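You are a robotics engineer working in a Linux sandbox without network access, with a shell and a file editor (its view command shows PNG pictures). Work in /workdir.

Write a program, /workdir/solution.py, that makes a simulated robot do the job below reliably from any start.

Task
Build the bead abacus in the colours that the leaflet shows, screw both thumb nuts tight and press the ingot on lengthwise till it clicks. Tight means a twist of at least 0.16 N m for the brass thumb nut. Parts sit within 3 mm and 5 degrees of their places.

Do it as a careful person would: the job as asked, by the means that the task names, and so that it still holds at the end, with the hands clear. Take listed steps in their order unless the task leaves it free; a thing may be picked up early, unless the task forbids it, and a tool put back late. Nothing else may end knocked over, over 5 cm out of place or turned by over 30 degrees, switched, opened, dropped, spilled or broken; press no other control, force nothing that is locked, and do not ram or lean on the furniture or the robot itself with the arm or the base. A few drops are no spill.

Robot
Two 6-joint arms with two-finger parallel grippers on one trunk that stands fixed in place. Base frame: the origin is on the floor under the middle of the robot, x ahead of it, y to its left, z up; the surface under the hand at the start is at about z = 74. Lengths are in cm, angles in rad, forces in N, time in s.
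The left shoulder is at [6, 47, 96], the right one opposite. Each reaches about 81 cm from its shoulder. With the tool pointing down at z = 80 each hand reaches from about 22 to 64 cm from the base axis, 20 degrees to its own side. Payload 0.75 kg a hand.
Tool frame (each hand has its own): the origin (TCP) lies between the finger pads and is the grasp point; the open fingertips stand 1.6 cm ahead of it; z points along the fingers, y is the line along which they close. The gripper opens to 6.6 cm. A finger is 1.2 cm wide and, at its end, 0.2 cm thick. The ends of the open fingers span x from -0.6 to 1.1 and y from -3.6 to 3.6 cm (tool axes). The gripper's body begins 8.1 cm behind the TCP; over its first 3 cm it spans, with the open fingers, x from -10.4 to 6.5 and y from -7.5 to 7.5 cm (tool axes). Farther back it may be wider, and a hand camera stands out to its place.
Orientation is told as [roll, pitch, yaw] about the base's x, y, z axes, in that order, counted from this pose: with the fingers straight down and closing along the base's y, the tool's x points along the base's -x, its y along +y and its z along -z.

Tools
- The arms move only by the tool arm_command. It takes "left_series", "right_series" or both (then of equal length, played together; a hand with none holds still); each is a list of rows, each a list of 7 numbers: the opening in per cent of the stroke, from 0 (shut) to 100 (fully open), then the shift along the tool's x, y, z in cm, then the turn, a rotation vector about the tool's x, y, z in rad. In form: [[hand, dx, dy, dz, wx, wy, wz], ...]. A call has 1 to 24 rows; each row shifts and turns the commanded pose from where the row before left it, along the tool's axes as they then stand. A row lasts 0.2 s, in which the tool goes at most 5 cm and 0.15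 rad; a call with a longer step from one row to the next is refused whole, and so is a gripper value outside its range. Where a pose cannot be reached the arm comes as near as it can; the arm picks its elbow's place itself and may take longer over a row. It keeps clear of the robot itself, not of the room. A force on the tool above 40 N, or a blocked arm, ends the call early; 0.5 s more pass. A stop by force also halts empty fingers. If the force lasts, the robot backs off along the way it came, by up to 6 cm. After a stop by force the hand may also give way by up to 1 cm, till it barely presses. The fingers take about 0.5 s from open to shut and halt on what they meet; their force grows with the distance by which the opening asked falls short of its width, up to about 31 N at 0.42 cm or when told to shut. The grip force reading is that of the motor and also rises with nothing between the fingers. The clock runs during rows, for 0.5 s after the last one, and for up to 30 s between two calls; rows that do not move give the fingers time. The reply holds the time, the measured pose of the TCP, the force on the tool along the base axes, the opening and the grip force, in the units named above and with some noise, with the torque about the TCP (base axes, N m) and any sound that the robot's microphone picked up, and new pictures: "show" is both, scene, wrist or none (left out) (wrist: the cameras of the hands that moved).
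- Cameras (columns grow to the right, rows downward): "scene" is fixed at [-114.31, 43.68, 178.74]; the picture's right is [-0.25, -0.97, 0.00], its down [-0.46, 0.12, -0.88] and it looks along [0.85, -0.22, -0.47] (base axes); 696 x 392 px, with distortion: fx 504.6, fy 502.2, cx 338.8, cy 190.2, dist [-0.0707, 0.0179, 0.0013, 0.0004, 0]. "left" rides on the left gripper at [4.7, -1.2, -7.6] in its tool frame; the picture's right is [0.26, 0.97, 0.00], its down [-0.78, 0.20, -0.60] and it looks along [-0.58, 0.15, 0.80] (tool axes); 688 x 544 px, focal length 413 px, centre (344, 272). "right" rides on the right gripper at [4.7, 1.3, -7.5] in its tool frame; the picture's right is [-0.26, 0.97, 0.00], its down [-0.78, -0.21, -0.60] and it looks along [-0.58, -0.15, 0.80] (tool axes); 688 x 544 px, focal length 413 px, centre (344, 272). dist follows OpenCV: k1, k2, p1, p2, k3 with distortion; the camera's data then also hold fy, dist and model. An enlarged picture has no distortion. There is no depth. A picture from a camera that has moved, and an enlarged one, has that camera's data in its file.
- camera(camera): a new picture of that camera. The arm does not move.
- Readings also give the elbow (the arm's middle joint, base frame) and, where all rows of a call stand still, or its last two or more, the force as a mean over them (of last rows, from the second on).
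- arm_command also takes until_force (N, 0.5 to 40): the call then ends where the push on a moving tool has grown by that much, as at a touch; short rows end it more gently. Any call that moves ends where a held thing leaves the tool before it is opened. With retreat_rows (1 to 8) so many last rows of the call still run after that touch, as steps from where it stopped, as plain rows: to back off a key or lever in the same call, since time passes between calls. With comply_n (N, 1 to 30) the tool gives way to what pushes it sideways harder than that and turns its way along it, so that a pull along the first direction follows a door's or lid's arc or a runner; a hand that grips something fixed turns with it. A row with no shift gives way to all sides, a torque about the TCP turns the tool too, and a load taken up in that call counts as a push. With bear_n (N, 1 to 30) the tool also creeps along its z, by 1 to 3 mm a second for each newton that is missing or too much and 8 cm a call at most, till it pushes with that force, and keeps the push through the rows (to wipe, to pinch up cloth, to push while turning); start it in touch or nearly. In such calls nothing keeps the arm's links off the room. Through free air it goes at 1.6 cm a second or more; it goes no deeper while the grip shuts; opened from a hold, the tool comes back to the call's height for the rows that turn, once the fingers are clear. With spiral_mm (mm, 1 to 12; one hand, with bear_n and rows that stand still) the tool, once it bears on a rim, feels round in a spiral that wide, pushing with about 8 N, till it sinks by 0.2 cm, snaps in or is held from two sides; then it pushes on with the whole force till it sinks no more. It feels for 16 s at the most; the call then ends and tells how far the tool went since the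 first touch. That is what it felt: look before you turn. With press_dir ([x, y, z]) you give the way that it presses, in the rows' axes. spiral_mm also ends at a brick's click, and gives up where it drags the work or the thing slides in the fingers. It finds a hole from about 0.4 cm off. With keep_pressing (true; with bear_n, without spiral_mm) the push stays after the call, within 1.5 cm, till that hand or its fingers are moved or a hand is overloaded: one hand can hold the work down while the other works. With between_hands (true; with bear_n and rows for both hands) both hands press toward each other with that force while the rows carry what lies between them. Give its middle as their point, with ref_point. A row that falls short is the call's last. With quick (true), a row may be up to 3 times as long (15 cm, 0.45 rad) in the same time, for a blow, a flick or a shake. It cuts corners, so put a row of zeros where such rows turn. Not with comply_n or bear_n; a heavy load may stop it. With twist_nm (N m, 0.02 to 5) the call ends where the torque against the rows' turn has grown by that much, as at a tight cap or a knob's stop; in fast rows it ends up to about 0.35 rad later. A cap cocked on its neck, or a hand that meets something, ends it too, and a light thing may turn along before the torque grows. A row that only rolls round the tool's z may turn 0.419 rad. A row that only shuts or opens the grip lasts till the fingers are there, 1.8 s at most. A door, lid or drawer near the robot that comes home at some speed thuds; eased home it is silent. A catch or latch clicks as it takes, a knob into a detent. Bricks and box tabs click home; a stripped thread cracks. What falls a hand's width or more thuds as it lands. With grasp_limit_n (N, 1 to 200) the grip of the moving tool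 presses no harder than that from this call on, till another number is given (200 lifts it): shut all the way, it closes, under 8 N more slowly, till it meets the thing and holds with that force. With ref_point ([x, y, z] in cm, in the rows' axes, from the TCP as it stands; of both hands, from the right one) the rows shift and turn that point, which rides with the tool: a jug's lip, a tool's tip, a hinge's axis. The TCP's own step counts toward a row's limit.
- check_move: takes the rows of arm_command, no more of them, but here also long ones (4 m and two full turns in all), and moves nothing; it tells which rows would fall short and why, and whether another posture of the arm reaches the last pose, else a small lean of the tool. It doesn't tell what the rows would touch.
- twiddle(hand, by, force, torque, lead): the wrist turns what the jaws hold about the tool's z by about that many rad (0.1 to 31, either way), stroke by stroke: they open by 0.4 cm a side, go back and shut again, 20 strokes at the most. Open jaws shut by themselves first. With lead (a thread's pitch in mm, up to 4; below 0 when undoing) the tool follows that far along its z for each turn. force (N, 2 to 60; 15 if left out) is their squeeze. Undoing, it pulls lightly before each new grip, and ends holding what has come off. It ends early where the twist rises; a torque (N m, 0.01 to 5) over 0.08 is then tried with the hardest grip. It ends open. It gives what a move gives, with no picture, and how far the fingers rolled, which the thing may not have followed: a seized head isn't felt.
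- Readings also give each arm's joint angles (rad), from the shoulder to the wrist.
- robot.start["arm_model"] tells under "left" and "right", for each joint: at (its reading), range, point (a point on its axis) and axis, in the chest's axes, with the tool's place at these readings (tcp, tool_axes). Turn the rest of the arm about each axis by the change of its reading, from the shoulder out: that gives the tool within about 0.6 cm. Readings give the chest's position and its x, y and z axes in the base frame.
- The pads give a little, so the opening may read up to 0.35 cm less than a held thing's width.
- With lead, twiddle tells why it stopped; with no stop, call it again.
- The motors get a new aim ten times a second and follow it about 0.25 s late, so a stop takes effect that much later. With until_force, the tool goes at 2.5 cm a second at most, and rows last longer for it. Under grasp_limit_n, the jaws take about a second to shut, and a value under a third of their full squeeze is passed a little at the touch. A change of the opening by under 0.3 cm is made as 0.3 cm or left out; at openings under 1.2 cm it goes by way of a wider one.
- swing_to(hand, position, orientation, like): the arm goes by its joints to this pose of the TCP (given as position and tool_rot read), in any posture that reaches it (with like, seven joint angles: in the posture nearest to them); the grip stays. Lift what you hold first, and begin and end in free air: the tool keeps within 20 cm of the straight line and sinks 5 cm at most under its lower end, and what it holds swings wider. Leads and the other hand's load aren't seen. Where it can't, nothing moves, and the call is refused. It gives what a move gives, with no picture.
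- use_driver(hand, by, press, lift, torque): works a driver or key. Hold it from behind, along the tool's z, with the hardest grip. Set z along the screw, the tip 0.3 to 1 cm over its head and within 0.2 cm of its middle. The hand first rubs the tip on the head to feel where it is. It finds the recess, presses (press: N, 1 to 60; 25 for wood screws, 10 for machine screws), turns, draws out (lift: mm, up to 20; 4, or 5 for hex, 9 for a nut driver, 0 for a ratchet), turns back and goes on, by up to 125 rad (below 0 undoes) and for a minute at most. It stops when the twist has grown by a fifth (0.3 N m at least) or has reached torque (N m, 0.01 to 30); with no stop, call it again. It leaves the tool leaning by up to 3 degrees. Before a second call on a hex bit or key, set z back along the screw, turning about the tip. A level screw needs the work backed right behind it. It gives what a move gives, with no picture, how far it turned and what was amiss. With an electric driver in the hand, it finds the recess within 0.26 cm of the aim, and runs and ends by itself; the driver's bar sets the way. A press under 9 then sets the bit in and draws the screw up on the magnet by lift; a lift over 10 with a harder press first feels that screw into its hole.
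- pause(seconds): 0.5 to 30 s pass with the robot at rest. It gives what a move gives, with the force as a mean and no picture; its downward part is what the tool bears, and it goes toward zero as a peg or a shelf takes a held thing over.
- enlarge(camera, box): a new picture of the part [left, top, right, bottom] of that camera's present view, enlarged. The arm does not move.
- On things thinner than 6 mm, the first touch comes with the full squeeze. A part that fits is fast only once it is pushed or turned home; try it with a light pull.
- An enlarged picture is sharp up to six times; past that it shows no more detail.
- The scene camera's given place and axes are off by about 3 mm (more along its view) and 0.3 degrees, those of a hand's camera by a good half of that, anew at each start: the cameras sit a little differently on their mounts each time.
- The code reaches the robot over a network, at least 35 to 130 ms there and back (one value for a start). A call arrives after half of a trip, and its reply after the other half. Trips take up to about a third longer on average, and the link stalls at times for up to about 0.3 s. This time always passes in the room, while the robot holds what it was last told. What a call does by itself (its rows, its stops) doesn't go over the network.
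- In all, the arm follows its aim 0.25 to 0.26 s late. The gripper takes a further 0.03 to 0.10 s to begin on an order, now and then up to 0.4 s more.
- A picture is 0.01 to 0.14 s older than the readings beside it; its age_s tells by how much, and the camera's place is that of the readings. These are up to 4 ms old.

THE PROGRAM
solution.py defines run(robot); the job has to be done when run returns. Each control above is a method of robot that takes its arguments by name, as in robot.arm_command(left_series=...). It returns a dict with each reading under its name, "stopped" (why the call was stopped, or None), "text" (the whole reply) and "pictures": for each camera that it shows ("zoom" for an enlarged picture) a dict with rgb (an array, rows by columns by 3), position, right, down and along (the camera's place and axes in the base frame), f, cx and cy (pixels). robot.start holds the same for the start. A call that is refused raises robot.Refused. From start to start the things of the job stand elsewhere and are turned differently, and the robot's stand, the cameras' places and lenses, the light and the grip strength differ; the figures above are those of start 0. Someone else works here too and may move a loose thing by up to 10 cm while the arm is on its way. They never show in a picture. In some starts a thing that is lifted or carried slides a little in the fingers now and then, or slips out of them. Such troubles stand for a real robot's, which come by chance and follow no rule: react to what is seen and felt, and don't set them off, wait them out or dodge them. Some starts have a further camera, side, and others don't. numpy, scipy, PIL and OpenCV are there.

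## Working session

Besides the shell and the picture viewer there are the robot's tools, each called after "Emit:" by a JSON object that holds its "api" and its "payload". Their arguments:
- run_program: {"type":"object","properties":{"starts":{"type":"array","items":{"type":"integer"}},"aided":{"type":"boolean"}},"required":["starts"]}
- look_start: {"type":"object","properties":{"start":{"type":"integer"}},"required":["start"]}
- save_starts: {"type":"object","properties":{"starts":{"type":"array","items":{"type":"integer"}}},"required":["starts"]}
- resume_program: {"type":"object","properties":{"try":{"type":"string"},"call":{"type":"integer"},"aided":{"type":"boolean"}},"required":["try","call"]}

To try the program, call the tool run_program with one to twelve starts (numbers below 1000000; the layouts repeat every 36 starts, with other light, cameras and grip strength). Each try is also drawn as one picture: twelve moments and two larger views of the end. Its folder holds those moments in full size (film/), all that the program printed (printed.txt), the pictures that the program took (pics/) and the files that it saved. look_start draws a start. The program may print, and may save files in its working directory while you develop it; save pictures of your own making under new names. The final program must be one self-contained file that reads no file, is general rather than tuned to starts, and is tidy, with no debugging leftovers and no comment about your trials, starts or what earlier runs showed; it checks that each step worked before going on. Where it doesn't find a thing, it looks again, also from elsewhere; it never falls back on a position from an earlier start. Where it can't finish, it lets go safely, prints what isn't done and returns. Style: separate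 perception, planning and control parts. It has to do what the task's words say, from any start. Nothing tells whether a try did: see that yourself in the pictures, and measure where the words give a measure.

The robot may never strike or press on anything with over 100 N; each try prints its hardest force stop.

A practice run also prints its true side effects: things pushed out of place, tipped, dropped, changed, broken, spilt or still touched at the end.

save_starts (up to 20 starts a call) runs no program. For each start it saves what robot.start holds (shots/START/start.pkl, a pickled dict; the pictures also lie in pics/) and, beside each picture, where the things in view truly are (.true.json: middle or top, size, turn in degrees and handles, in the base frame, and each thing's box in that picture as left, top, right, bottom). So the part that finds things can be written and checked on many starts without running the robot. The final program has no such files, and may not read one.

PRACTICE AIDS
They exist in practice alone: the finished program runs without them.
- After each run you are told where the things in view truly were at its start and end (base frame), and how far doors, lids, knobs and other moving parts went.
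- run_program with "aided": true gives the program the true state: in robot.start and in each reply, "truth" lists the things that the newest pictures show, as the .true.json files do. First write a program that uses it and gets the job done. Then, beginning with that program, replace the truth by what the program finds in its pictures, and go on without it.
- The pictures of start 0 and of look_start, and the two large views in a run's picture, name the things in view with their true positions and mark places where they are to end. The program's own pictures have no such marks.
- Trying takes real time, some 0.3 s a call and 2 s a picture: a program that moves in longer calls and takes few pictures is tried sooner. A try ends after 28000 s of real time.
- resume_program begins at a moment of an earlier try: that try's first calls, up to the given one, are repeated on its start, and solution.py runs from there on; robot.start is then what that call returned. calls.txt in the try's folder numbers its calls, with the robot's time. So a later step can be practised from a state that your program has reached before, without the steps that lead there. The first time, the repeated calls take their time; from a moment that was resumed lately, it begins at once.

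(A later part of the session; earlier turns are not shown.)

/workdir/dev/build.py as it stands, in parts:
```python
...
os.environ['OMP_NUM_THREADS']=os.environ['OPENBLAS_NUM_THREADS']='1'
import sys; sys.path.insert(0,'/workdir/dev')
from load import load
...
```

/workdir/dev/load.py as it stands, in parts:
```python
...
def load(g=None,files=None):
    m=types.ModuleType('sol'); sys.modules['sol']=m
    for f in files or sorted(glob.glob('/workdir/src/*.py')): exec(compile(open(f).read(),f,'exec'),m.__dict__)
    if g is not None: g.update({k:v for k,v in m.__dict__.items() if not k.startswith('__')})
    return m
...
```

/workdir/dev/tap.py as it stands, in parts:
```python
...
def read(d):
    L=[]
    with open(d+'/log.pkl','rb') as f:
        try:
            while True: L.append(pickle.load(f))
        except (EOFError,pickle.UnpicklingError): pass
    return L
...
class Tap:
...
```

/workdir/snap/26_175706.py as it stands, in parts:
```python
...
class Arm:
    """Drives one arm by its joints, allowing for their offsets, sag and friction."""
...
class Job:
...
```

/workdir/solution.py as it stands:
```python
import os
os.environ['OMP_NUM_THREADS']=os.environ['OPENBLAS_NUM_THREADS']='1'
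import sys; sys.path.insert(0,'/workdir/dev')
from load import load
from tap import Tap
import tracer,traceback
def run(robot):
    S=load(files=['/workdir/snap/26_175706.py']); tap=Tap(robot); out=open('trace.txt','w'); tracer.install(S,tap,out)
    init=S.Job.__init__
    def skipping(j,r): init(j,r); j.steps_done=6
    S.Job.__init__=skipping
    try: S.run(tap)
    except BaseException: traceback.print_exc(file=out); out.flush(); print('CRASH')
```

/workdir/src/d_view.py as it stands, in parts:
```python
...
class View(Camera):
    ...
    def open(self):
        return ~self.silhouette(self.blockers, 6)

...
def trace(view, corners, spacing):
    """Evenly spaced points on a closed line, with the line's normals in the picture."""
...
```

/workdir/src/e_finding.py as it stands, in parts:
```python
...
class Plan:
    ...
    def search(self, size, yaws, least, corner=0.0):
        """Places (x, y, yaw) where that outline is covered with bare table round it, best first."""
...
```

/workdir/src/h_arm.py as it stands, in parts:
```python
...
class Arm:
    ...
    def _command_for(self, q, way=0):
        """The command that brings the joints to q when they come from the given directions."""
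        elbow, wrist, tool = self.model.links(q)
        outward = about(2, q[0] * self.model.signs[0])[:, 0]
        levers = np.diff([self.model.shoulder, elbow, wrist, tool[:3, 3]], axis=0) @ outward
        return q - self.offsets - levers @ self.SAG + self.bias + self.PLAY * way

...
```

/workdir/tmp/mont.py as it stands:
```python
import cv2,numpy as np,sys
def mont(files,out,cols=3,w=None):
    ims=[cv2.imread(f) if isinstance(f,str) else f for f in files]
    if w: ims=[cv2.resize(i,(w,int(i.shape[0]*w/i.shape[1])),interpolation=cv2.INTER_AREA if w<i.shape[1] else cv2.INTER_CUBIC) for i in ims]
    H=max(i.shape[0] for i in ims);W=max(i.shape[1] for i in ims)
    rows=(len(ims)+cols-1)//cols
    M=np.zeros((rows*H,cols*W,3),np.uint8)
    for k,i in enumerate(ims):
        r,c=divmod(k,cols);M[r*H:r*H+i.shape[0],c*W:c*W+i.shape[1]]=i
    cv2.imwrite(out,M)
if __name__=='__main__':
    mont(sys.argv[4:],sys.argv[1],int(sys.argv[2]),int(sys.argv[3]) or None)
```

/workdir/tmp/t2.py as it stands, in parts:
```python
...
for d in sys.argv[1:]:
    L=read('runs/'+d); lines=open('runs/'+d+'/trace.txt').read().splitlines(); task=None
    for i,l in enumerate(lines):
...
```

```bash
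cd /workdir; cat > tmp/t3.py <<'E'
"""trace lines of the nut tasks with the true foot pose beside them"""
import sys,re; sys.path.insert(0,'/workdir/dev')
from tap import *
d=sys.argv[1]; pat=sys.argv[2]; a=int(sys.argv[3]) if len(sys.argv)>3 else 0; b=int(sys.argv[4]) if len(sys.argv)>4 else 10**9
L=read('runs/'+d); last=''
for l in open('runs/'+d+'/trace.txt'):
    if not l[:4].strip().isdigit(): print(l.rstrip()); continue
    n=int(l.split()[0])
    if a<=n<=b and re.search(pat,l):
        r=L[n-1][2]; T=r.get('truth',[]) if isinstance(r,dict) else []
        f=[t for t in T if 'foot' in t['name']]; u=[t for t in T if 'nut' in t['name'] and t['centre'][2]>85]
        s=' '.join('F%s y%.0f t%d'%(t['centre'][:2],t['yaw'],t['tilt']) for t in f)+''.join(' N%.1f/%.0f'%(t['centre'][2],(f[0]['yaw']-t['yaw'])%360) for t in u if f)
        l=re.sub(r'STOP.*','STOP',l.rstrip()); l=re.sub(r' +',' ',l[:4]+l[11:])
        print(l[:100],'|',s if s!=last else ''); last=s
E
python3 tmp/t3.py 021_start2 'TASK.*nut|roll [0-9]|CAUGHT|MISS|TIGHT|SETBACK|SURVEY|sink' 250 520
```

```text
 250 roll 2.646 at 2.592 tw 0.09 F 1.9 w 2.30 [24.20 -8.64 92.52] | F[26.0, -0.8] y-104 t0
 259 roll 2.750 at -1.535 tw -0.14 F 2.5 w 2.20 [24.24 -8.72 92.47] STOP | F[26.0, -0.7] y-104 t0
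 262 roll 1.883 at 0.326 tw 0.07 F -1.2 w 3.70 [24.24 -8.69 92.66] | 
 273 roll 0.800 at -1.988 tw 0.06 F 9.2 w 2.15 [24.38 -8.82 92.63] | F[26.5, -1.1] y-109 t0
 273 TIGHTEN -0.02 | 
 274 roll 2.750 at -1.795 tw -0.07 F 1.2 w 0.00 [24.62 -8.94 92.77] STOP | F[26.1, -1.0] y-110 t3
 276 roll 2.143 at 0.335 tw 0.03 F 1.2 w 3.70 [24.62 -8.87 92.76] | F[26.6, -1.0] y-110 t0
 284 roll 0.800 at -1.990 tw 0.22 F 9.1 w 2.17 [24.16 -8.81 92.52] | F[27.0, -1.4] y-114 t0
 284 TIGHTEN 0.14 | 
 287 roll 2.324 at 0.338 tw 0.10 F 0.0 w 3.67 [23.89 -8.81 92.43] | 
 294 roll 0.800 at -2.006 tw 0.18 F 3.1 w 2.15 [24.02 -8.91 92.36] | F[27.2, -1.7] y-117 t0
 294 TIGHTEN 0.10 | 
 296 roll 2.345 at 0.348 tw 0.03 F 0.5 w 3.73 [23.80 -8.96 92.30] | F[27.3, -1.7] y-117 t0
 302 roll 0.800 at -2.009 tw 0.24 F 6.3 w 2.17 [23.97 -8.98 92.23] | F[27.4, -1.9] y-119 t0
 302 TIGHTEN 0.17 | 
 305 roll 2.336 at 0.340 tw 0.07 F -0.5 w 3.73 [23.68 -8.97 92.24] | F[27.5, -2.1] y-120 t0
 312 roll 0.800 at -1.985 tw 0.10 F -0.5 w 2.17 [23.23 -9.10 92.60] | F[29.8, -4.0] y-141 t0
 312 TIGHTEN 0.03 | 
 313 roll 2.750 at 0.675 tw -0.21 F 0.3 w 2.20 [23.33 -9.52 92.59] STOP | F[20.9, -17.6] y74 t0
 322 roll 0.800 at -2.014 tw 0.17 F 5.4 w 2.05 [23.80 -9.46 92.58] | F[20.8, -17.6] y74 t1
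 322 TIGHTEN 0.10 | 
 325 roll 2.344 at 0.335 tw 0.03 F 1.6 w 3.75 [23.64 -9.45 92.49] | F[20.9, -17.7] y74 t0
 335 roll 0.800 at -2.008 tw 0.11 F 5.1 w 2.12 [23.70 -9.52 92.22] | F[20.7, -17.6] y74 t0
 335 TIGHTEN 0.04 | 
 336 roll 2.750 at -1.749 tw -0.24 F -1.9 w 2.02 [23.72 -9.67 92.23] STOP | F[20.7, -17.6] y75 t0
 339 roll 2.095 at 0.338 tw 0.07 F -0.2 w 3.73 [23.60 -9.58 92.20] | F[20.7, -17.5] y75 t0
 347 roll 0.800 at -2.016 tw 0.26 F 4.6 w 1.98 [23.44 -9.33 92.14] | F[20.5, -17.5] y76 t0
 347 TIGHTEN 0.19 | 
 411 SURVEY rounds 4 foot [20.6 -17.2] 76 {'beam': 1, 'white': 3, 'yellow': 3, 'red': 4, 'green': 3, | 
 411 TASK left nut [37.3 36.6] tilt 0 cost 0.1 to [30 4] | 
 424 TASK right nut [30.0 4.0] tilt 0 cost 2.3 slot [8.3 16.6] | F[20.5, -17.5] y76 t0 N91.7/68
 441 sink 1.99 -> [0.10 0.02 -0.75] F 21.9 | F[20.5, -17.5] y76 t0 N93.8/112 N91.7/68
 442 roll 0.700 at -1.042 tw 0.09 F 21.8 w 2.12 [23.07 -9.38 93.65] | F[20.5, -17.3] y76 t1 N93.8/151 N91.7/68
 444 sink -0.60 -> [-0.31 -0.16 0.09] F -0.3 | F[20.6, -17.5] y77 t0 N93.8/153 N91.7/68
 445 sink -0.60 -> [-0.25 0.08 0.18] F -1.2 | F[20.6, -17.5] y77 t0 N94.0/153 N91.7/68
 446 sink -0.60 -> [-0.05 0.15 0.26] F -0.1 | F[20.6, -17.5] y77 t0 N94.3/152 N91.7/68
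 447 MISS loose rise 0.42 | 
 448 thread MISS | F[20.6, -17.5] y77 t0 N95.7/152 N91.7/68
 462 sink 1.80 -> [-0.06 0.07 -0.07] F 22.9 | F[20.5, -17.2] y76 t1 N93.8/277 N91.7/68
 463 roll 0.700 at 1.824 tw 0.13 F 8.2 w 2.00 [22.09 -8.69 92.25] | F[20.9, -17.5] y76 t3 N92.6/328 N91.8/68
 465 sink -0.60 -> [0.33 -0.24 0.43] F -1.1 | F[21.2, -17.4] y71 t0 N93.0/324 N91.7/68
 466 CAUGHT rise 0.42 | 
 467 sink 0.73 -> [-0.11 -0.02 -0.62] F 2.8 | F[21.2, -17.5] y71 t0 N92.4/323 N91.7/68
 468 roll 0.769 at 2.591 tw 0.18 F 3.1 w 2.00 [22.38 -8.69 92.04] | F[21.5, -18.1] y69 t0 N92.4/6 N91.7/68
 474 !!!! SETBACK in take_nut : the nut doesn't show on its stud | F[22.4, -17.0] y65 t4 N91.9/68
```

```bash
cd /workdir && for s in 4 6 9 11 12; do echo == $s; python3 tmp/t3.py 021_start$s 'TASK.*(nut|ingot).*slot|roll 0.8|STOP|CAUGHT|MISS|SETBACK|snap' | cut -c1-135 | sed -E 's/ \[[-0-9. ]+\] STOP/ STOP/' | head -34; done
```

```text
== 4
 45 !!!! SETBACK in attempt : the leaflet can't be read | F[46.4, -4.2] y-95 t0
 177 thread MISS | F[28.3, 0.2] y-78 t0
 194 TASK left nut [35.4 19.2] tilt 0 cost 2.1 slot [8.3 16.6] | 
 215 MISS loose rise 0.65 | 
 216 thread MISS | 
 232 CAUGHT rise 0.09 | F[28.2, 0.2] y-78 t0
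 298 roll 2.750 at -0.165 tw -0.16 F -0.1 w 2.16 STOP | F[28.2, 1.6] y-84 t0
 305 !!!! SETBACK in settle : the left hand doesn't get to where it should | F[28.2, 1.6] y-85 t0
 385 roll 2.750 at -0.222 tw -0.12 F -2.1 w 2.18 STOP | F[28.2, 1.6] y-84 t0
 395 roll 0.800 at -2.017 tw 0.37 F 5.7 w 2.21 [27.36 9.89 92.65] | F[27.7, 1.6] y-89 t0
 443 TASK right nut [38.0 0.0] tilt 0 cost 2.5 slot [-8.3 16.6] | F[27.6, 1.7] y-89 t0
 466 CAUGHT rise 0.08 | F[27.7, 1.6] y-89 t0
 534 roll 2.750 at -2.164 tw -0.18 F -0.4 w 2.16 STOP | F[27.8, 1.1] y-89 t0
 541 !!!! SETBACK in settle : the right hand doesn't get to where it should | 
 616 roll 2.750 at -1.930 tw -0.23 F -2.7 w 2.16 STOP | F[27.7, 1.1] y-89 t0
 624 roll 0.800 at -1.997 tw 0.12 F 4.4 w 2.10 [28.09 -7.58 92.64] | F[27.9, 0.9] y-91 t0
 625 !!!! SETBACK in roll : a part slipped out of the right hand | F[27.6, 0.9] y-95 t0
 630 !!!! SETBACK in take_nut : the nut doesn't show on its stud | F[27.2, 3.5] y-92 t8
 705 roll 2.750 at -1.781 tw -0.36 F 0.3 w 2.18 STOP | F[27.9, 3.3] y-96 t0
 719 !!!! SETBACK in roll : a part slipped out of the right hand | F[28.0, 3.0] y-100 t3
 729 roll 0.800 at -2.001 tw 0.11 F 1.1 w 2.08 [27.56 -4.98 92.92] | F[29.0, 3.4] y-102 t0
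 730 !!!! SETBACK in roll : a part slipped out of the right hand | F[28.8, 3.5] y-104 t1
 736 !!!! SETBACK in take_nut : the nut doesn't show on its stud | F[29.0, 5.4] y-104 t6
 811 roll 2.750 at -1.672 tw -0.31 F 0.6 w 2.16 STOP | F[29.7, 5.2] y-104 t0
 818 !!!! SETBACK in settle : the right hand doesn't get to where it should | F[29.7, 5.1] y-104 t0
 892 roll 2.750 at -1.672 tw -0.30 F 1.6 w 2.16 STOP | 
 902 roll 0.800 at -1.991 tw 0.03 F 3.1 w 2.14 [27.60 -3.11 92.97] | F[29.6, 5.0] y-106 t0
 903 !!!! SETBACK in roll : a part slipped out of the right hand | F[29.5, 5.1] y-107 t1
 909 !!!! SETBACK in take_nut : the nut doesn't show on its stud | F[29.9, 7.2] y-109 t3
== 6
 122 TASK right nut [37.3 -16.5] tilt 0 cost 0.4 slot [-8.3 16.6] | F[27.2, 0.1] y-89 t0
 143 CAUGHT rise 0.03 | F[27.2, -0.1] y-89 t0
 217 roll 2.750 at -1.873 tw -0.23 F 0.1 w 2.16 STOP | F[26.9, -1.4] y-91 t0
 231 roll 0.800 at -2.006 tw 0.08 F 4.3 w 2.10 [26.63 -9.95 92.90] | F[27.0, -1.6] y-93 t1
 232 !!!! SETBACK in roll : a part slipped out of the right hand | F[26.5, -1.4] y-97 t1
 244 !!!! SETBACK in roll : a part slipped out of the right hand | F[27.7, -1.8] y-103 t3
 256 !!!! SETBACK in roll : a part slipped out of the right hand | F[29.0, -1.7] y-114 t3
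 270 roll 0.800 at -1.910 tw 0.13 F 6.8 w 2.18 [26.07 -8.97 92.45] | F[34.4, -5.9] y-159 t0
 271 roll 2.750 at -0.141 tw -0.09 F 0.0 w 2.18 STOP | F[28.1, -18.0] y101 t0
 276 !!!! SETBACK in take_nut : the nut doesn't show on its stud | 
 355 roll 1.721 at 0.926 tw -0.16 F -0.2 w 2.07 STOP | F[27.9, -18.0] y99 t0
 368 roll 0.800 at -2.004 tw 0.21 F 4.6 w 2.18 [26.55 -10.00 92.78] | F[27.8, -18.1] y99 t1
 380 roll 0.800 at -2.011 tw 0.22 F 6.4 w 2.18 [26.40 -9.95 92.81] | F[27.7, -18.0] y99 t1
 393 roll 0.800 at -2.003 tw 0.21 F 6.9 w 2.18 [26.42 -9.96 92.58] | 
 403 roll 0.800 at -1.989 tw 0.14 F 0.8 w 2.21 [26.33 -10.08 92.75] | F[24.6, -18.1] y77 t0
 412 roll 0.800 at -1.983 tw 0.14 F 5.1 w 1.90 [26.50 -10.46 92.80] | F[22.4, -18.0] y64 t2
 424 roll 0.800 at -2.005 tw 0.22 F 5.5 w 2.07 [25.94 -10.70 92.59] | F[22.2, -18.1] y64 t3
 440 !!!! SETBACK in take_nut : the fingers didn't close on the nut | F[22.4, -19.2] y68 t4
 525 !!!! SETBACK in attempt : a part is missing or out of reach | F[22.9, -19.3] y68 t0
 602 roll 2.750 at -1.663 tw -0.17 F -0.5 w 2.27 STOP | F[23.0, -19.3] y67 t1
 621 !!!! SETBACK in roll : a part slipped out of the right hand | F[22.1, -19.3] y66 t6
 630 roll 0.800 at -1.991 tw 0.22 F 4.9 w 2.10 [26.24 -11.91 92.77] | F[22.8, -19.4] y66 t2
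 640 roll 0.800 at -1.994 tw 0.25 F 5.3 w 2.07 [26.16 -11.92 92.56] | F[22.7, -19.4] y66 t2
 653 roll 0.800 at -2.021 tw 0.23 F 6.5 w 2.07 [26.39 -11.96 92.56] | F[22.8, -19.4] y66 t2
 665 !!!! SETBACK in roll : a part slipped out of the right hand | F[22.1, -19.4] y66 t6
 674 roll 0.800 at -2.007 tw 0.21 F 8.6 w 2.10 [26.50 -12.09 92.70] | F[22.9, -19.5] y66 t1
 686 roll 0.800 at -1.995 tw 0.13 F 5.4 w 2.13 [26.48 -12.15 92.80] | F[22.8, -19.5] y64 t2
 687 !!!! SETBACK in roll : a part slipped out of the right hand | F[22.3, -19.4] y65 t5
 696 roll 0.800 at -2.007 tw 0.27 F 5.0 w 1.93 [26.69 -12.19 92.79] | F[22.4, -19.4] y62 t1
 759 !!!! SETBACK in attempt : a part is missing or out of reach | F[22.6, -19.5] y62 t0
 819 !!!! SETBACK in survey : the kit and its leaflet aren't to be seen | 
 886 !!!! SETBACK in attempt : a part is missing or out of reach | 
 956 !!!! SETBACK in attempt : a part is missing or out of reach | 
1020 !!!! SETBACK in survey : the kit and its leaflet aren't to be seen | 
== 9
 107 !!!! SETBACK in pick : the rail part isn't where it was | F[25.9, 1.0] y102 t0
 165 TASK left nut [43.1 9.7] tilt 0 cost 2.1 slot [8.3 16.6] | 
 185 CAUGHT rise 0.48 | F[25.8, 1.2] y101 t2
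 259 roll 2.750 at -1.107 tw -0.14 F 1.2 w 2.18 STOP | F[25.9, 3.0] y94 t0
 270 roll 0.800 at -1.984 tw 0.22 F 2.2 w 2.24 [25.26 10.93 92.81] | F[23.7, 3.2] y79 t0
 287 roll 0.800 at -1.966 tw 0.15 F 2.4 w 2.18 [25.68 11.05 92.78] | F[22.9, 3.5] y70 t0
 299 roll 0.800 at -1.997 tw 0.26 F 0.4 w 2.02 [25.46 10.64 92.92] | F[22.2, 4.1] y63 t1
 332 TASK left nut [45.6 40.2] tilt 0 cost 2.1 slot [-8.3 16.6] | F[22.2, 4.0] y64 t0
 353 CAUGHT rise 0.05 | F[22.2, 4.1] y64 t0
 429 roll 2.750 at -0.806 tw -0.11 F -1.7 w 2.22 STOP | F[22.3, 3.9] y63 t0
 436 !!!! SETBACK in settle : the left hand doesn't get to where it should | F[22.3, 3.8] y63 t0
 559 !!!! SETBACK in attempt : a part is missing or out of reach | 
 631 roll 2.750 at 0.926 tw -0.10 F -2.1 w 2.21 STOP | F[26.3, -7.0] y-26 t1
 643 roll 0.800 at -2.006 tw 0.26 F 2.7 w 2.27 [18.82 -3.30 92.82] | F[26.3, -7.0] y-28 t1
 657 roll 0.800 at -2.007 tw 0.29 F 4.6 w 2.16 [18.59 -3.51 93.15] | 
 724 TASK right ingot [51.6 -14.6] tilt 0 cost 2.1 slot [0.0 16.6] | 
 746 press F 17.8 [0.01 0.02] z 92.64 heard: snap | 
== 11
 175 TASK right nut [30.0 -21.7] tilt 0 cost 0.1 slot [-8.3 16.6] | F[27.7, 0.0] y-79 t0
 198 CAUGHT rise 0.11 | F[27.6, -0.1] y-80 t0
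 277 roll 2.667 at 1.404 tw -0.33 F 2.2 w 2.18 STOP | F[27.6, -0.2] y-84 t0
 284 !!!! SETBACK in settle : the right hand doesn't get to where it should | F[27.5, -0.2] y-84 t0
 364 roll 1.633 at 1.005 tw -0.20 F 1.0 w 2.25 STOP | 
 383 roll 0.800 at -2.011 tw 0.21 F 5.4 w 2.25 [27.89 -8.82 92.65] | F[27.7, -0.3] y-86 t0
 398 roll 0.800 at -1.991 tw 0.33 F 2.6 w 2.24 [27.06 -8.85 92.49] | F[28.4, -0.3] y-95 t0
 432 TASK left nut [28.0 29.8] tilt 0 cost 2.3 slot [8.3 16.6] | 
 452 CAUGHT rise 0.09 | F[28.3, -0.2] y-94 t0
 529 roll 2.750 at -1.127 tw -0.21 F 0.2 w 2.18 STOP | F[27.9, 0.5] y-89 t0
 541 roll 0.800 at -1.988 tw 0.23 F 5.5 w 2.25 [27.03 8.33 92.50] | F[26.5, 0.6] y-99 t0
 550 roll 0.800 at -2.013 tw 0.31 F 5.7 w 2.15 [26.63 8.07 92.53] | F[24.1, 1.1] y-114 t0
 586 TASK left ingot [38.8 5.4] tilt 0 cost 0.1 slot [0.0 16.6] | 
 608 press F 18.8 [-0.01 0.01] z 92.71 heard: snap | 
== 12
 165 TASK right nut [26.1 -35.0] tilt 0 cost 1.0 slot [-8.3 16.6] | F[27.1, -0.3] y91 t0
 186 CAUGHT rise 0.07 | F[27.1, -0.5] y91 t0
 259 roll 2.750 at -2.168 tw -0.19 F -0.1 w 2.17 STOP | F[27.5, -1.2] y94 t0
 267 roll 0.800 at -2.003 tw 0.22 F 5.1 w 1.97 [28.42 -9.79 92.67] | F[27.6, -1.3] y91 t1
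 273 !!!! SETBACK in take_nut : the nut doesn't show on its stud | F[27.0, 1.0] y91 t8
 351 roll 2.750 at -1.942 tw -0.23 F -3.4 w 2.17 STOP | F[27.6, 1.0] y94 t0
 359 roll 0.800 at -1.996 tw 0.16 F 3.1 w 2.09 [28.65 -7.62 92.66] | F[27.9, 0.8] y92 t0
 366 !!!! SETBACK in settle : the right hand doesn't get to where it should | 
 445 roll 2.750 at -1.982 tw -0.24 F -3.2 w 2.17 STOP | F[27.4, 0.8] y95 t0
 462 roll 0.800 at -2.002 tw -0.02 F 6.6 w 1.65 [28.63 -7.78 92.93] | F[27.3, 0.7] y94 t2
 463 !!!! SETBACK in roll : a part slipped out of the right hand | F[27.0, 0.7] y93 t4
 474 roll 0.800 at -2.007 tw 0.08 F 3.3 w 2.12 [28.25 -7.96 92.60] | F[28.1, 0.5] y88 t1
 475 !!!! SETBACK in roll : a part slipped out of the right hand | F[27.6, 0.8] y85 t2
 485 roll 0.800 at -1.957 tw 0.06 F 6.6 w 2.00 [27.79 -7.71 92.74] | F[27.7, 0.8] y87 t1
 486 roll 2.750 at -1.853 tw -0.06 F -1.4 w 0.00 STOP | F[27.3, 0.8] y84 t2
 495 roll 0.800 at -2.007 tw 0.19 F 4.5 w 2.06 [27.73 -7.31 92.64] | F[28.2, 1.1] y83 t0
 507 roll 0.800 at -1.964 tw 0.07 F 4.3 w 2.12 [27.36 -7.43 92.76] | F[28.4, 0.9] y80 t0
 508 !!!! SETBACK in roll : a part slipped out of the right hand | F[28.0, 1.0] y79 t2
 520 !!!! SETBACK in roll : a part slipped out of the right hand | F[30.5, -0.5] y60 t3
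 525 !!!! SETBACK in take_nut : the nut doesn't show on its stud | F[30.5, 1.1] y48 t0
 604 roll 2.750 at -1.067 tw -0.31 F -0.4 w 2.17 STOP | F[30.2, 1.3] y50 t0
 619 roll 0.800 at -1.997 tw 0.23 F 5.8 w 2.12 [25.38 -5.36 92.72] | F[30.6, 0.7] y46 t0
 633 roll 0.800 at -2.010 tw 0.17 F 0.2 w 2.17 [24.83 -5.45 92.69] | F[32.6, -2.3] y21 t0
 644 roll 0.800 at -1.998 tw 0.33 F 3.7 w 2.26 [25.15 -5.75 92.58] | F[33.1, -7.4] y-12 t0
 710 !!!! SETBACK in pick : the nut part isn't where it was | F[33.1, -7.5] y-12 t0
 786 TASK right nut [30.0 4.0] tilt 0 cost 2.1 slot [8.3 16.6] | 
 811 CAUGHT rise 0.08 | F[33.1, -7.6] y-12 t0
 888 roll 2.750 at -0.549 tw -0.14 F 0.4 w 2.26 STOP | F[33.6, -9.1] y-14 t0
 891 roll 0.897 at 0.329 tw 0.07 F -3.6 w 3.65 [41.72 -11.24 93.24] | F[33.7, -9.1] y-14 t0
 906 roll 0.800 at -2.012 tw 0.33 F 2.7 w 2.23 [41.88 -11.40 92.94] | 
 986 TASK right ingot [44.0 -24.0] tilt 0 cost 0.2 slot [0.0 16.6] | F[33.6, -9.2] y-15 t0
1007 press F 19.0 [-0.09 -0.03] z 92.56 heard: snap | 
```

```bash
cd /workdir
python3 - <<'E'
import sys; sys.path.insert(0,'dev')
from tap import *
np.set_printoptions(precision=2,suppress=True,linewidth=170)
L=read('runs/021_start4')
for n in range(296,306):
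    name,k,r=L[n]
    if name=='arm_command':
        rows=np.array(k['left_series']); print(n+1,len(rows),'%.0f'%rows[0,0],rows[:,1:].sum(0),r['left_position'],r['left_wrist_force'],r['left_gripper_width'])
print(L[297][2]['stopped']); print(L[624][2]['stopped'])
E
grep -E "^ (29[89]|30[0-5]) " runs/021_start4/trace.txt | cut -c1-120; sed -n 75,128p src/b_geometry.py
```

```text
297 2 0 [0. 0. 0. 0. 0. 0.] [27.54, 9.65, 92.71] [2.7, -5.8, 0.9] 2.16
298 20 0 [0.   0.   0.   0.   0.   2.75] [27.39, 9.79, 92.7] [-2.3, 2.4, -0.1] 2.16
299 3 0 [-0.43 -0.09 -0.42  0.   -0.01  0.  ] [27.39, 9.79, 92.71] [-3.3, 6.0, 0.3] 2.16
300 2 56 [0. 0. 0. 0. 0. 0.] [27.49, 9.66, 92.84] [-1.7, 3.2, -1.9] 3.67
301 3 56 [0.   0.   0.   0.   0.   0.51] [27.61, 9.6, 92.94] [-0.8, 3.7, -1.8] 3.67
303 10 56 [ 0.    0.    0.    0.    0.   -3.13] [27.6, 9.42, 92.95] [-0.4, 1.5, -1.3] 3.67
305 4 56 [-0.25  0.29 -0.95  0.01  0.01  0.01] [27.59, 9.57, 93.67] [3.8, -6.2, 0.3] 3.67
306 3 56 [ 0.45 -0.15 -0.45  0.01  0.01  0.  ] [27.61, 9.5, 93.76] [-0.2, 0.8, -2.4] 3.67
stopped in row 19 (left hand): the torque grew by the amount asked; the commanded pose is now the measured one
stopped in row 3 (right hand): the held thing left the tool; the commanded pose is now the measured one
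 298  553.3   roll 2.750 at -0.165 tw -0.16 F -0.1 w 2.16 [27.32 9.78 92.63] STOP stopped in row 19 (left hand): the tor
 301  556.9   roll 0.512 at 0.328 tw 0.07 F -1.8 w 3.67 [27.54 9.58 92.87] 
 302  556.9   nut sup 0.76 n 83 x2 [-0.16 0.20 0.00][-0.0 -0.0 -0.0] intool[0.15 -0.15 2.22]
 303  559.7   roll -3.128 at -2.778 tw -0.03 F -1.3 w 3.67 [27.53 9.40 92.88] 
 304  559.7   nut sup 0.74 n 78 x9 [-0.18 0.46 0.02][0.0 0.0 -0.0] intool[-0.70 0.27 2.23]
 305  561.3 !!!! SETBACK in settle : the left hand doesn't get to where it should
class Kinematics:
    """Closed-form model of one arm: waist, shoulder, elbow and a three-joint wrist."""
    UPPER = np.array([5.955, 0.0, 30.0])
    FOREARM = 30.0
    HAND = 19.975
    JOINTS = [0, 1, 3, 4, 5, 6]         # the readings hold one unused entry
    MARGIN = np.array([0.15, 0.05, 0.15, 0.15, 0.15, 0.15])

    def __init__(self, start, side):
        model = start["arm_model"][side]
        self.shoulder = np.add(start["chest position"], model["point"][1])
        mirror = np.sign(model["axis"][0][2])
        self.signs = np.array([mirror, 1, 1, mirror, 1, mirror])
        self.low, self.high = np.array(model["range"])[self.JOINTS].T

    def links(self, q):
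        """Elbow position, wrist position and tool pose."""
        a = np.moveaxis(q * self.signs, -1, 0)
        R = about(2, a[0]) @ about(1, a[1])
        elbow = self.shoulder + R @ self.UPPER
        R = R @ about(1, a[2])
        wrist = elbow + R[..., 2] * self.FOREARM
        R = R @ about(2, a[3]) @ about(1, a[4]) @ about(2, a[5])
        return elbow, wrist, pose(wrist + R[..., 2] * self.HAND, R)

    def forward(self, q):
        return self.links(q)[2]

    def inverse(self, T):
        """Joint angles with the elbow up and the wrist bent down; NaN out of reach."""
        d = T[..., :3, 3] - self.HAND * T[..., :3, 2] - self.shoulder
        span, upper, fore = np.linalg.norm(d, axis=-1), np.linalg.norm(self.UPPER), self.FOREARM
        with np.errstate(invalid="ignore"):
            line = np.arccos(d[..., 2] / span)
            first = line - np.arccos((upper**2 + span**2 - fore**2) / (2 * upper * span))
            second = line + np.arccos((fore**2 + span**2 - upper**2) / (2 * fore * span))
        waist = np.arctan2(d[..., 1], d[..., 0])
        lift = first - np.arctan2(self.UPPER[0], self.UPPER[2])
        M = np.swapaxes(about(2, waist) @ about(1, second), -1, -2) @ T[..., :3, :3]
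        return self.signs * np.stack([
            waist, lift, second - lift, np.arctan2(M[..., 1, 2], M[..., 0, 2]),
            np.arccos(np.clip(M[..., 2, 2], -1, 1)), np.arctan2(M[..., 2, 1], -M[..., 2, 0])], -1)

    def jacobian(self, q, point=(0, 0, 0)):
        """Shift of a point of the tool (cm) and turn of the tool (rad) per rad of each joint."""
        step = 1e-5
        T, moved = self.forward(q), self.forward(q + step * np.eye(6))
        shift = (moved - T)[:, :3] @ np.append(point, 1)
        return np.hstack([shift, rotation_vector(moved[:, :3, :3] @ T[:3, :3].T)]).T / step

    def comfortable(self, q):
        """Well inside the joint ranges, with the elbow and the wrist not stretched out."""
        inside = ((q > self.low + self.MARGIN) & (q < self.high - self.MARGIN)).all(-1)
        return inside & (q[..., 2] > 0.55) & (q[..., 4] > 0.2) & (np.abs(q[..., 3]) < 1.3)
```

```bash
cd /workdir && cat > tmp/t4.py <<'E'
import sys,re; sys.path.insert(0,'/workdir/dev')
from load import *; from tap import *
d='runs/'+sys.argv[1]; snap=re.search(r"files=\['(.*?)'",open(d+'/solution.py').read()).group(1); S=load(files=[snap]); tap=Tap(None,d,upto=int(sys.argv[2]),log=False)
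init=S.Job.__init__
def skipping(j,r): init(j,r); j.steps_done=6
S.Job.__init__=skipping
f=S.Arm.follow; c=S.Arm._call; st={'n':0}
def follow(a,path,speed=1.,free=True):
    b=a.bias.copy(); f(a,path,speed,free)
    if st['n']>0 and free: st['n']-=1; print(tap.n,'   lag-model',((path[-1]-a.q)*1e3).round(),'bias',(b*1e3).round())
def call(a,name,**k):
    before=a.command.copy()
    try: return c(a,name,**k)
    finally:
        if a.reply['stopped']: st['n']=4; print(tap.n,'STOP cmd-read',((before-a.reading)*1e3).round(),'neutral-read',((a._command_for(a.q)-a.reading)*1e3).round())
S.Arm.follow=follow; S.Arm._call=call
try: S.run(tap)
except End as e: pass
E
OMP_NUM_THREADS=1 python3 tmp/t4.py 021_start11 400 > tmp/a.txt & OMP_NUM_THREADS=1 python3 tmp/t4.py 021_start9 450 > tmp/b.txt; wait; cat tmp/a.txt tmp/b.txt
```

```text
277 STOP cmd-read [  -3.  -19.  -11.    3.   -4. 1217.] neutral-read [ -2. -21. -11.   1.   4.   2.]
284    lag-model [ 3. 17.  9. -2. -3.  9.] bias [-2. -3. -2.  1.  4.  2.]
Setback: the right hand doesn't get to where it should
287    lag-model [-0.  8.  7.  1. -6.  2.] bias [-1.  6.  2.  0.  3.  4.]
289    lag-model [ 12. -22.   8. -16.  13.  34.] bias [-1. 11.  5.  0.  1.  4.]
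292    lag-model [-1. -2. -9.  0.  6. -2.] bias [-1.  3.  0. -0.  1.  0.]
364 STOP cmd-read [  -4.   -9.    1.   -3.   -3. 1591.] neutral-read [ -0. -19.  -8.  -1.  -1.  -0.]
371    lag-model [1. 6. 0. 0. 6. 4.] bias [-0. -1.  1. -1. -1. -0.]
372    lag-model [ 1.  6.  1. -0.  4.  4.] bias [-0.  1.  1. -1.  1. -0.]
373    lag-model [ 1.  6.  1.  4. -3.  3.] bias [-0.  3.  1. -1.  2.  2.]
374    lag-model [ 0.  6.  1.  4. -3.  3.] bias [-0.  5.  1. -1.  1.  4.]
Setback: the rail part isn't where it was
259 STOP cmd-read [   -2.   -15.   -14.    -1.     8. -1051.] neutral-read [  0. -14. -13.  -2.   6.  -3.]
265    lag-model [-0.  0.  0.  4. -4. -8.] bias [ 0.  2. -4. -2.  6. -3.]
266    lag-model [-0.  1. -1.  3. -3. -6.] bias [ 0.  2. -4. -2.  5. -3.]
267    lag-model [ 0.  1. -2.  2.  3. -0.] bias [ 0.  2. -4. -0.  3. -5.]
277    lag-model [ 1.  5.  8.  1.  2. -1.] bias [ 0.  2. -4.  0.  4. -5.]
429 STOP cmd-read [   4.  -13.  -12.    0.   -1. -746.] neutral-read [  0. -20. -13.  -1.   3.  -4.]
436    lag-model [-0.  7. 16.  3. -6. -3.] bias [ 0.  3. -4. -1.  3. -4.]
Setback: the left hand doesn't get to where it should
439    lag-model [-1. 13.  5. -1. -0. -1.] bias [ 0.  5.  2. -0.  1. -4.]
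440    lag-model [ 28.  16. -26. -27.   7.  16.] bias [ 0. 13.  4. -0.  1. -4.]
443    lag-model [ -9. -25.   4.   4.  -3.   0.] bias [ 6. 22. -2. -0.  3.  0.]
```

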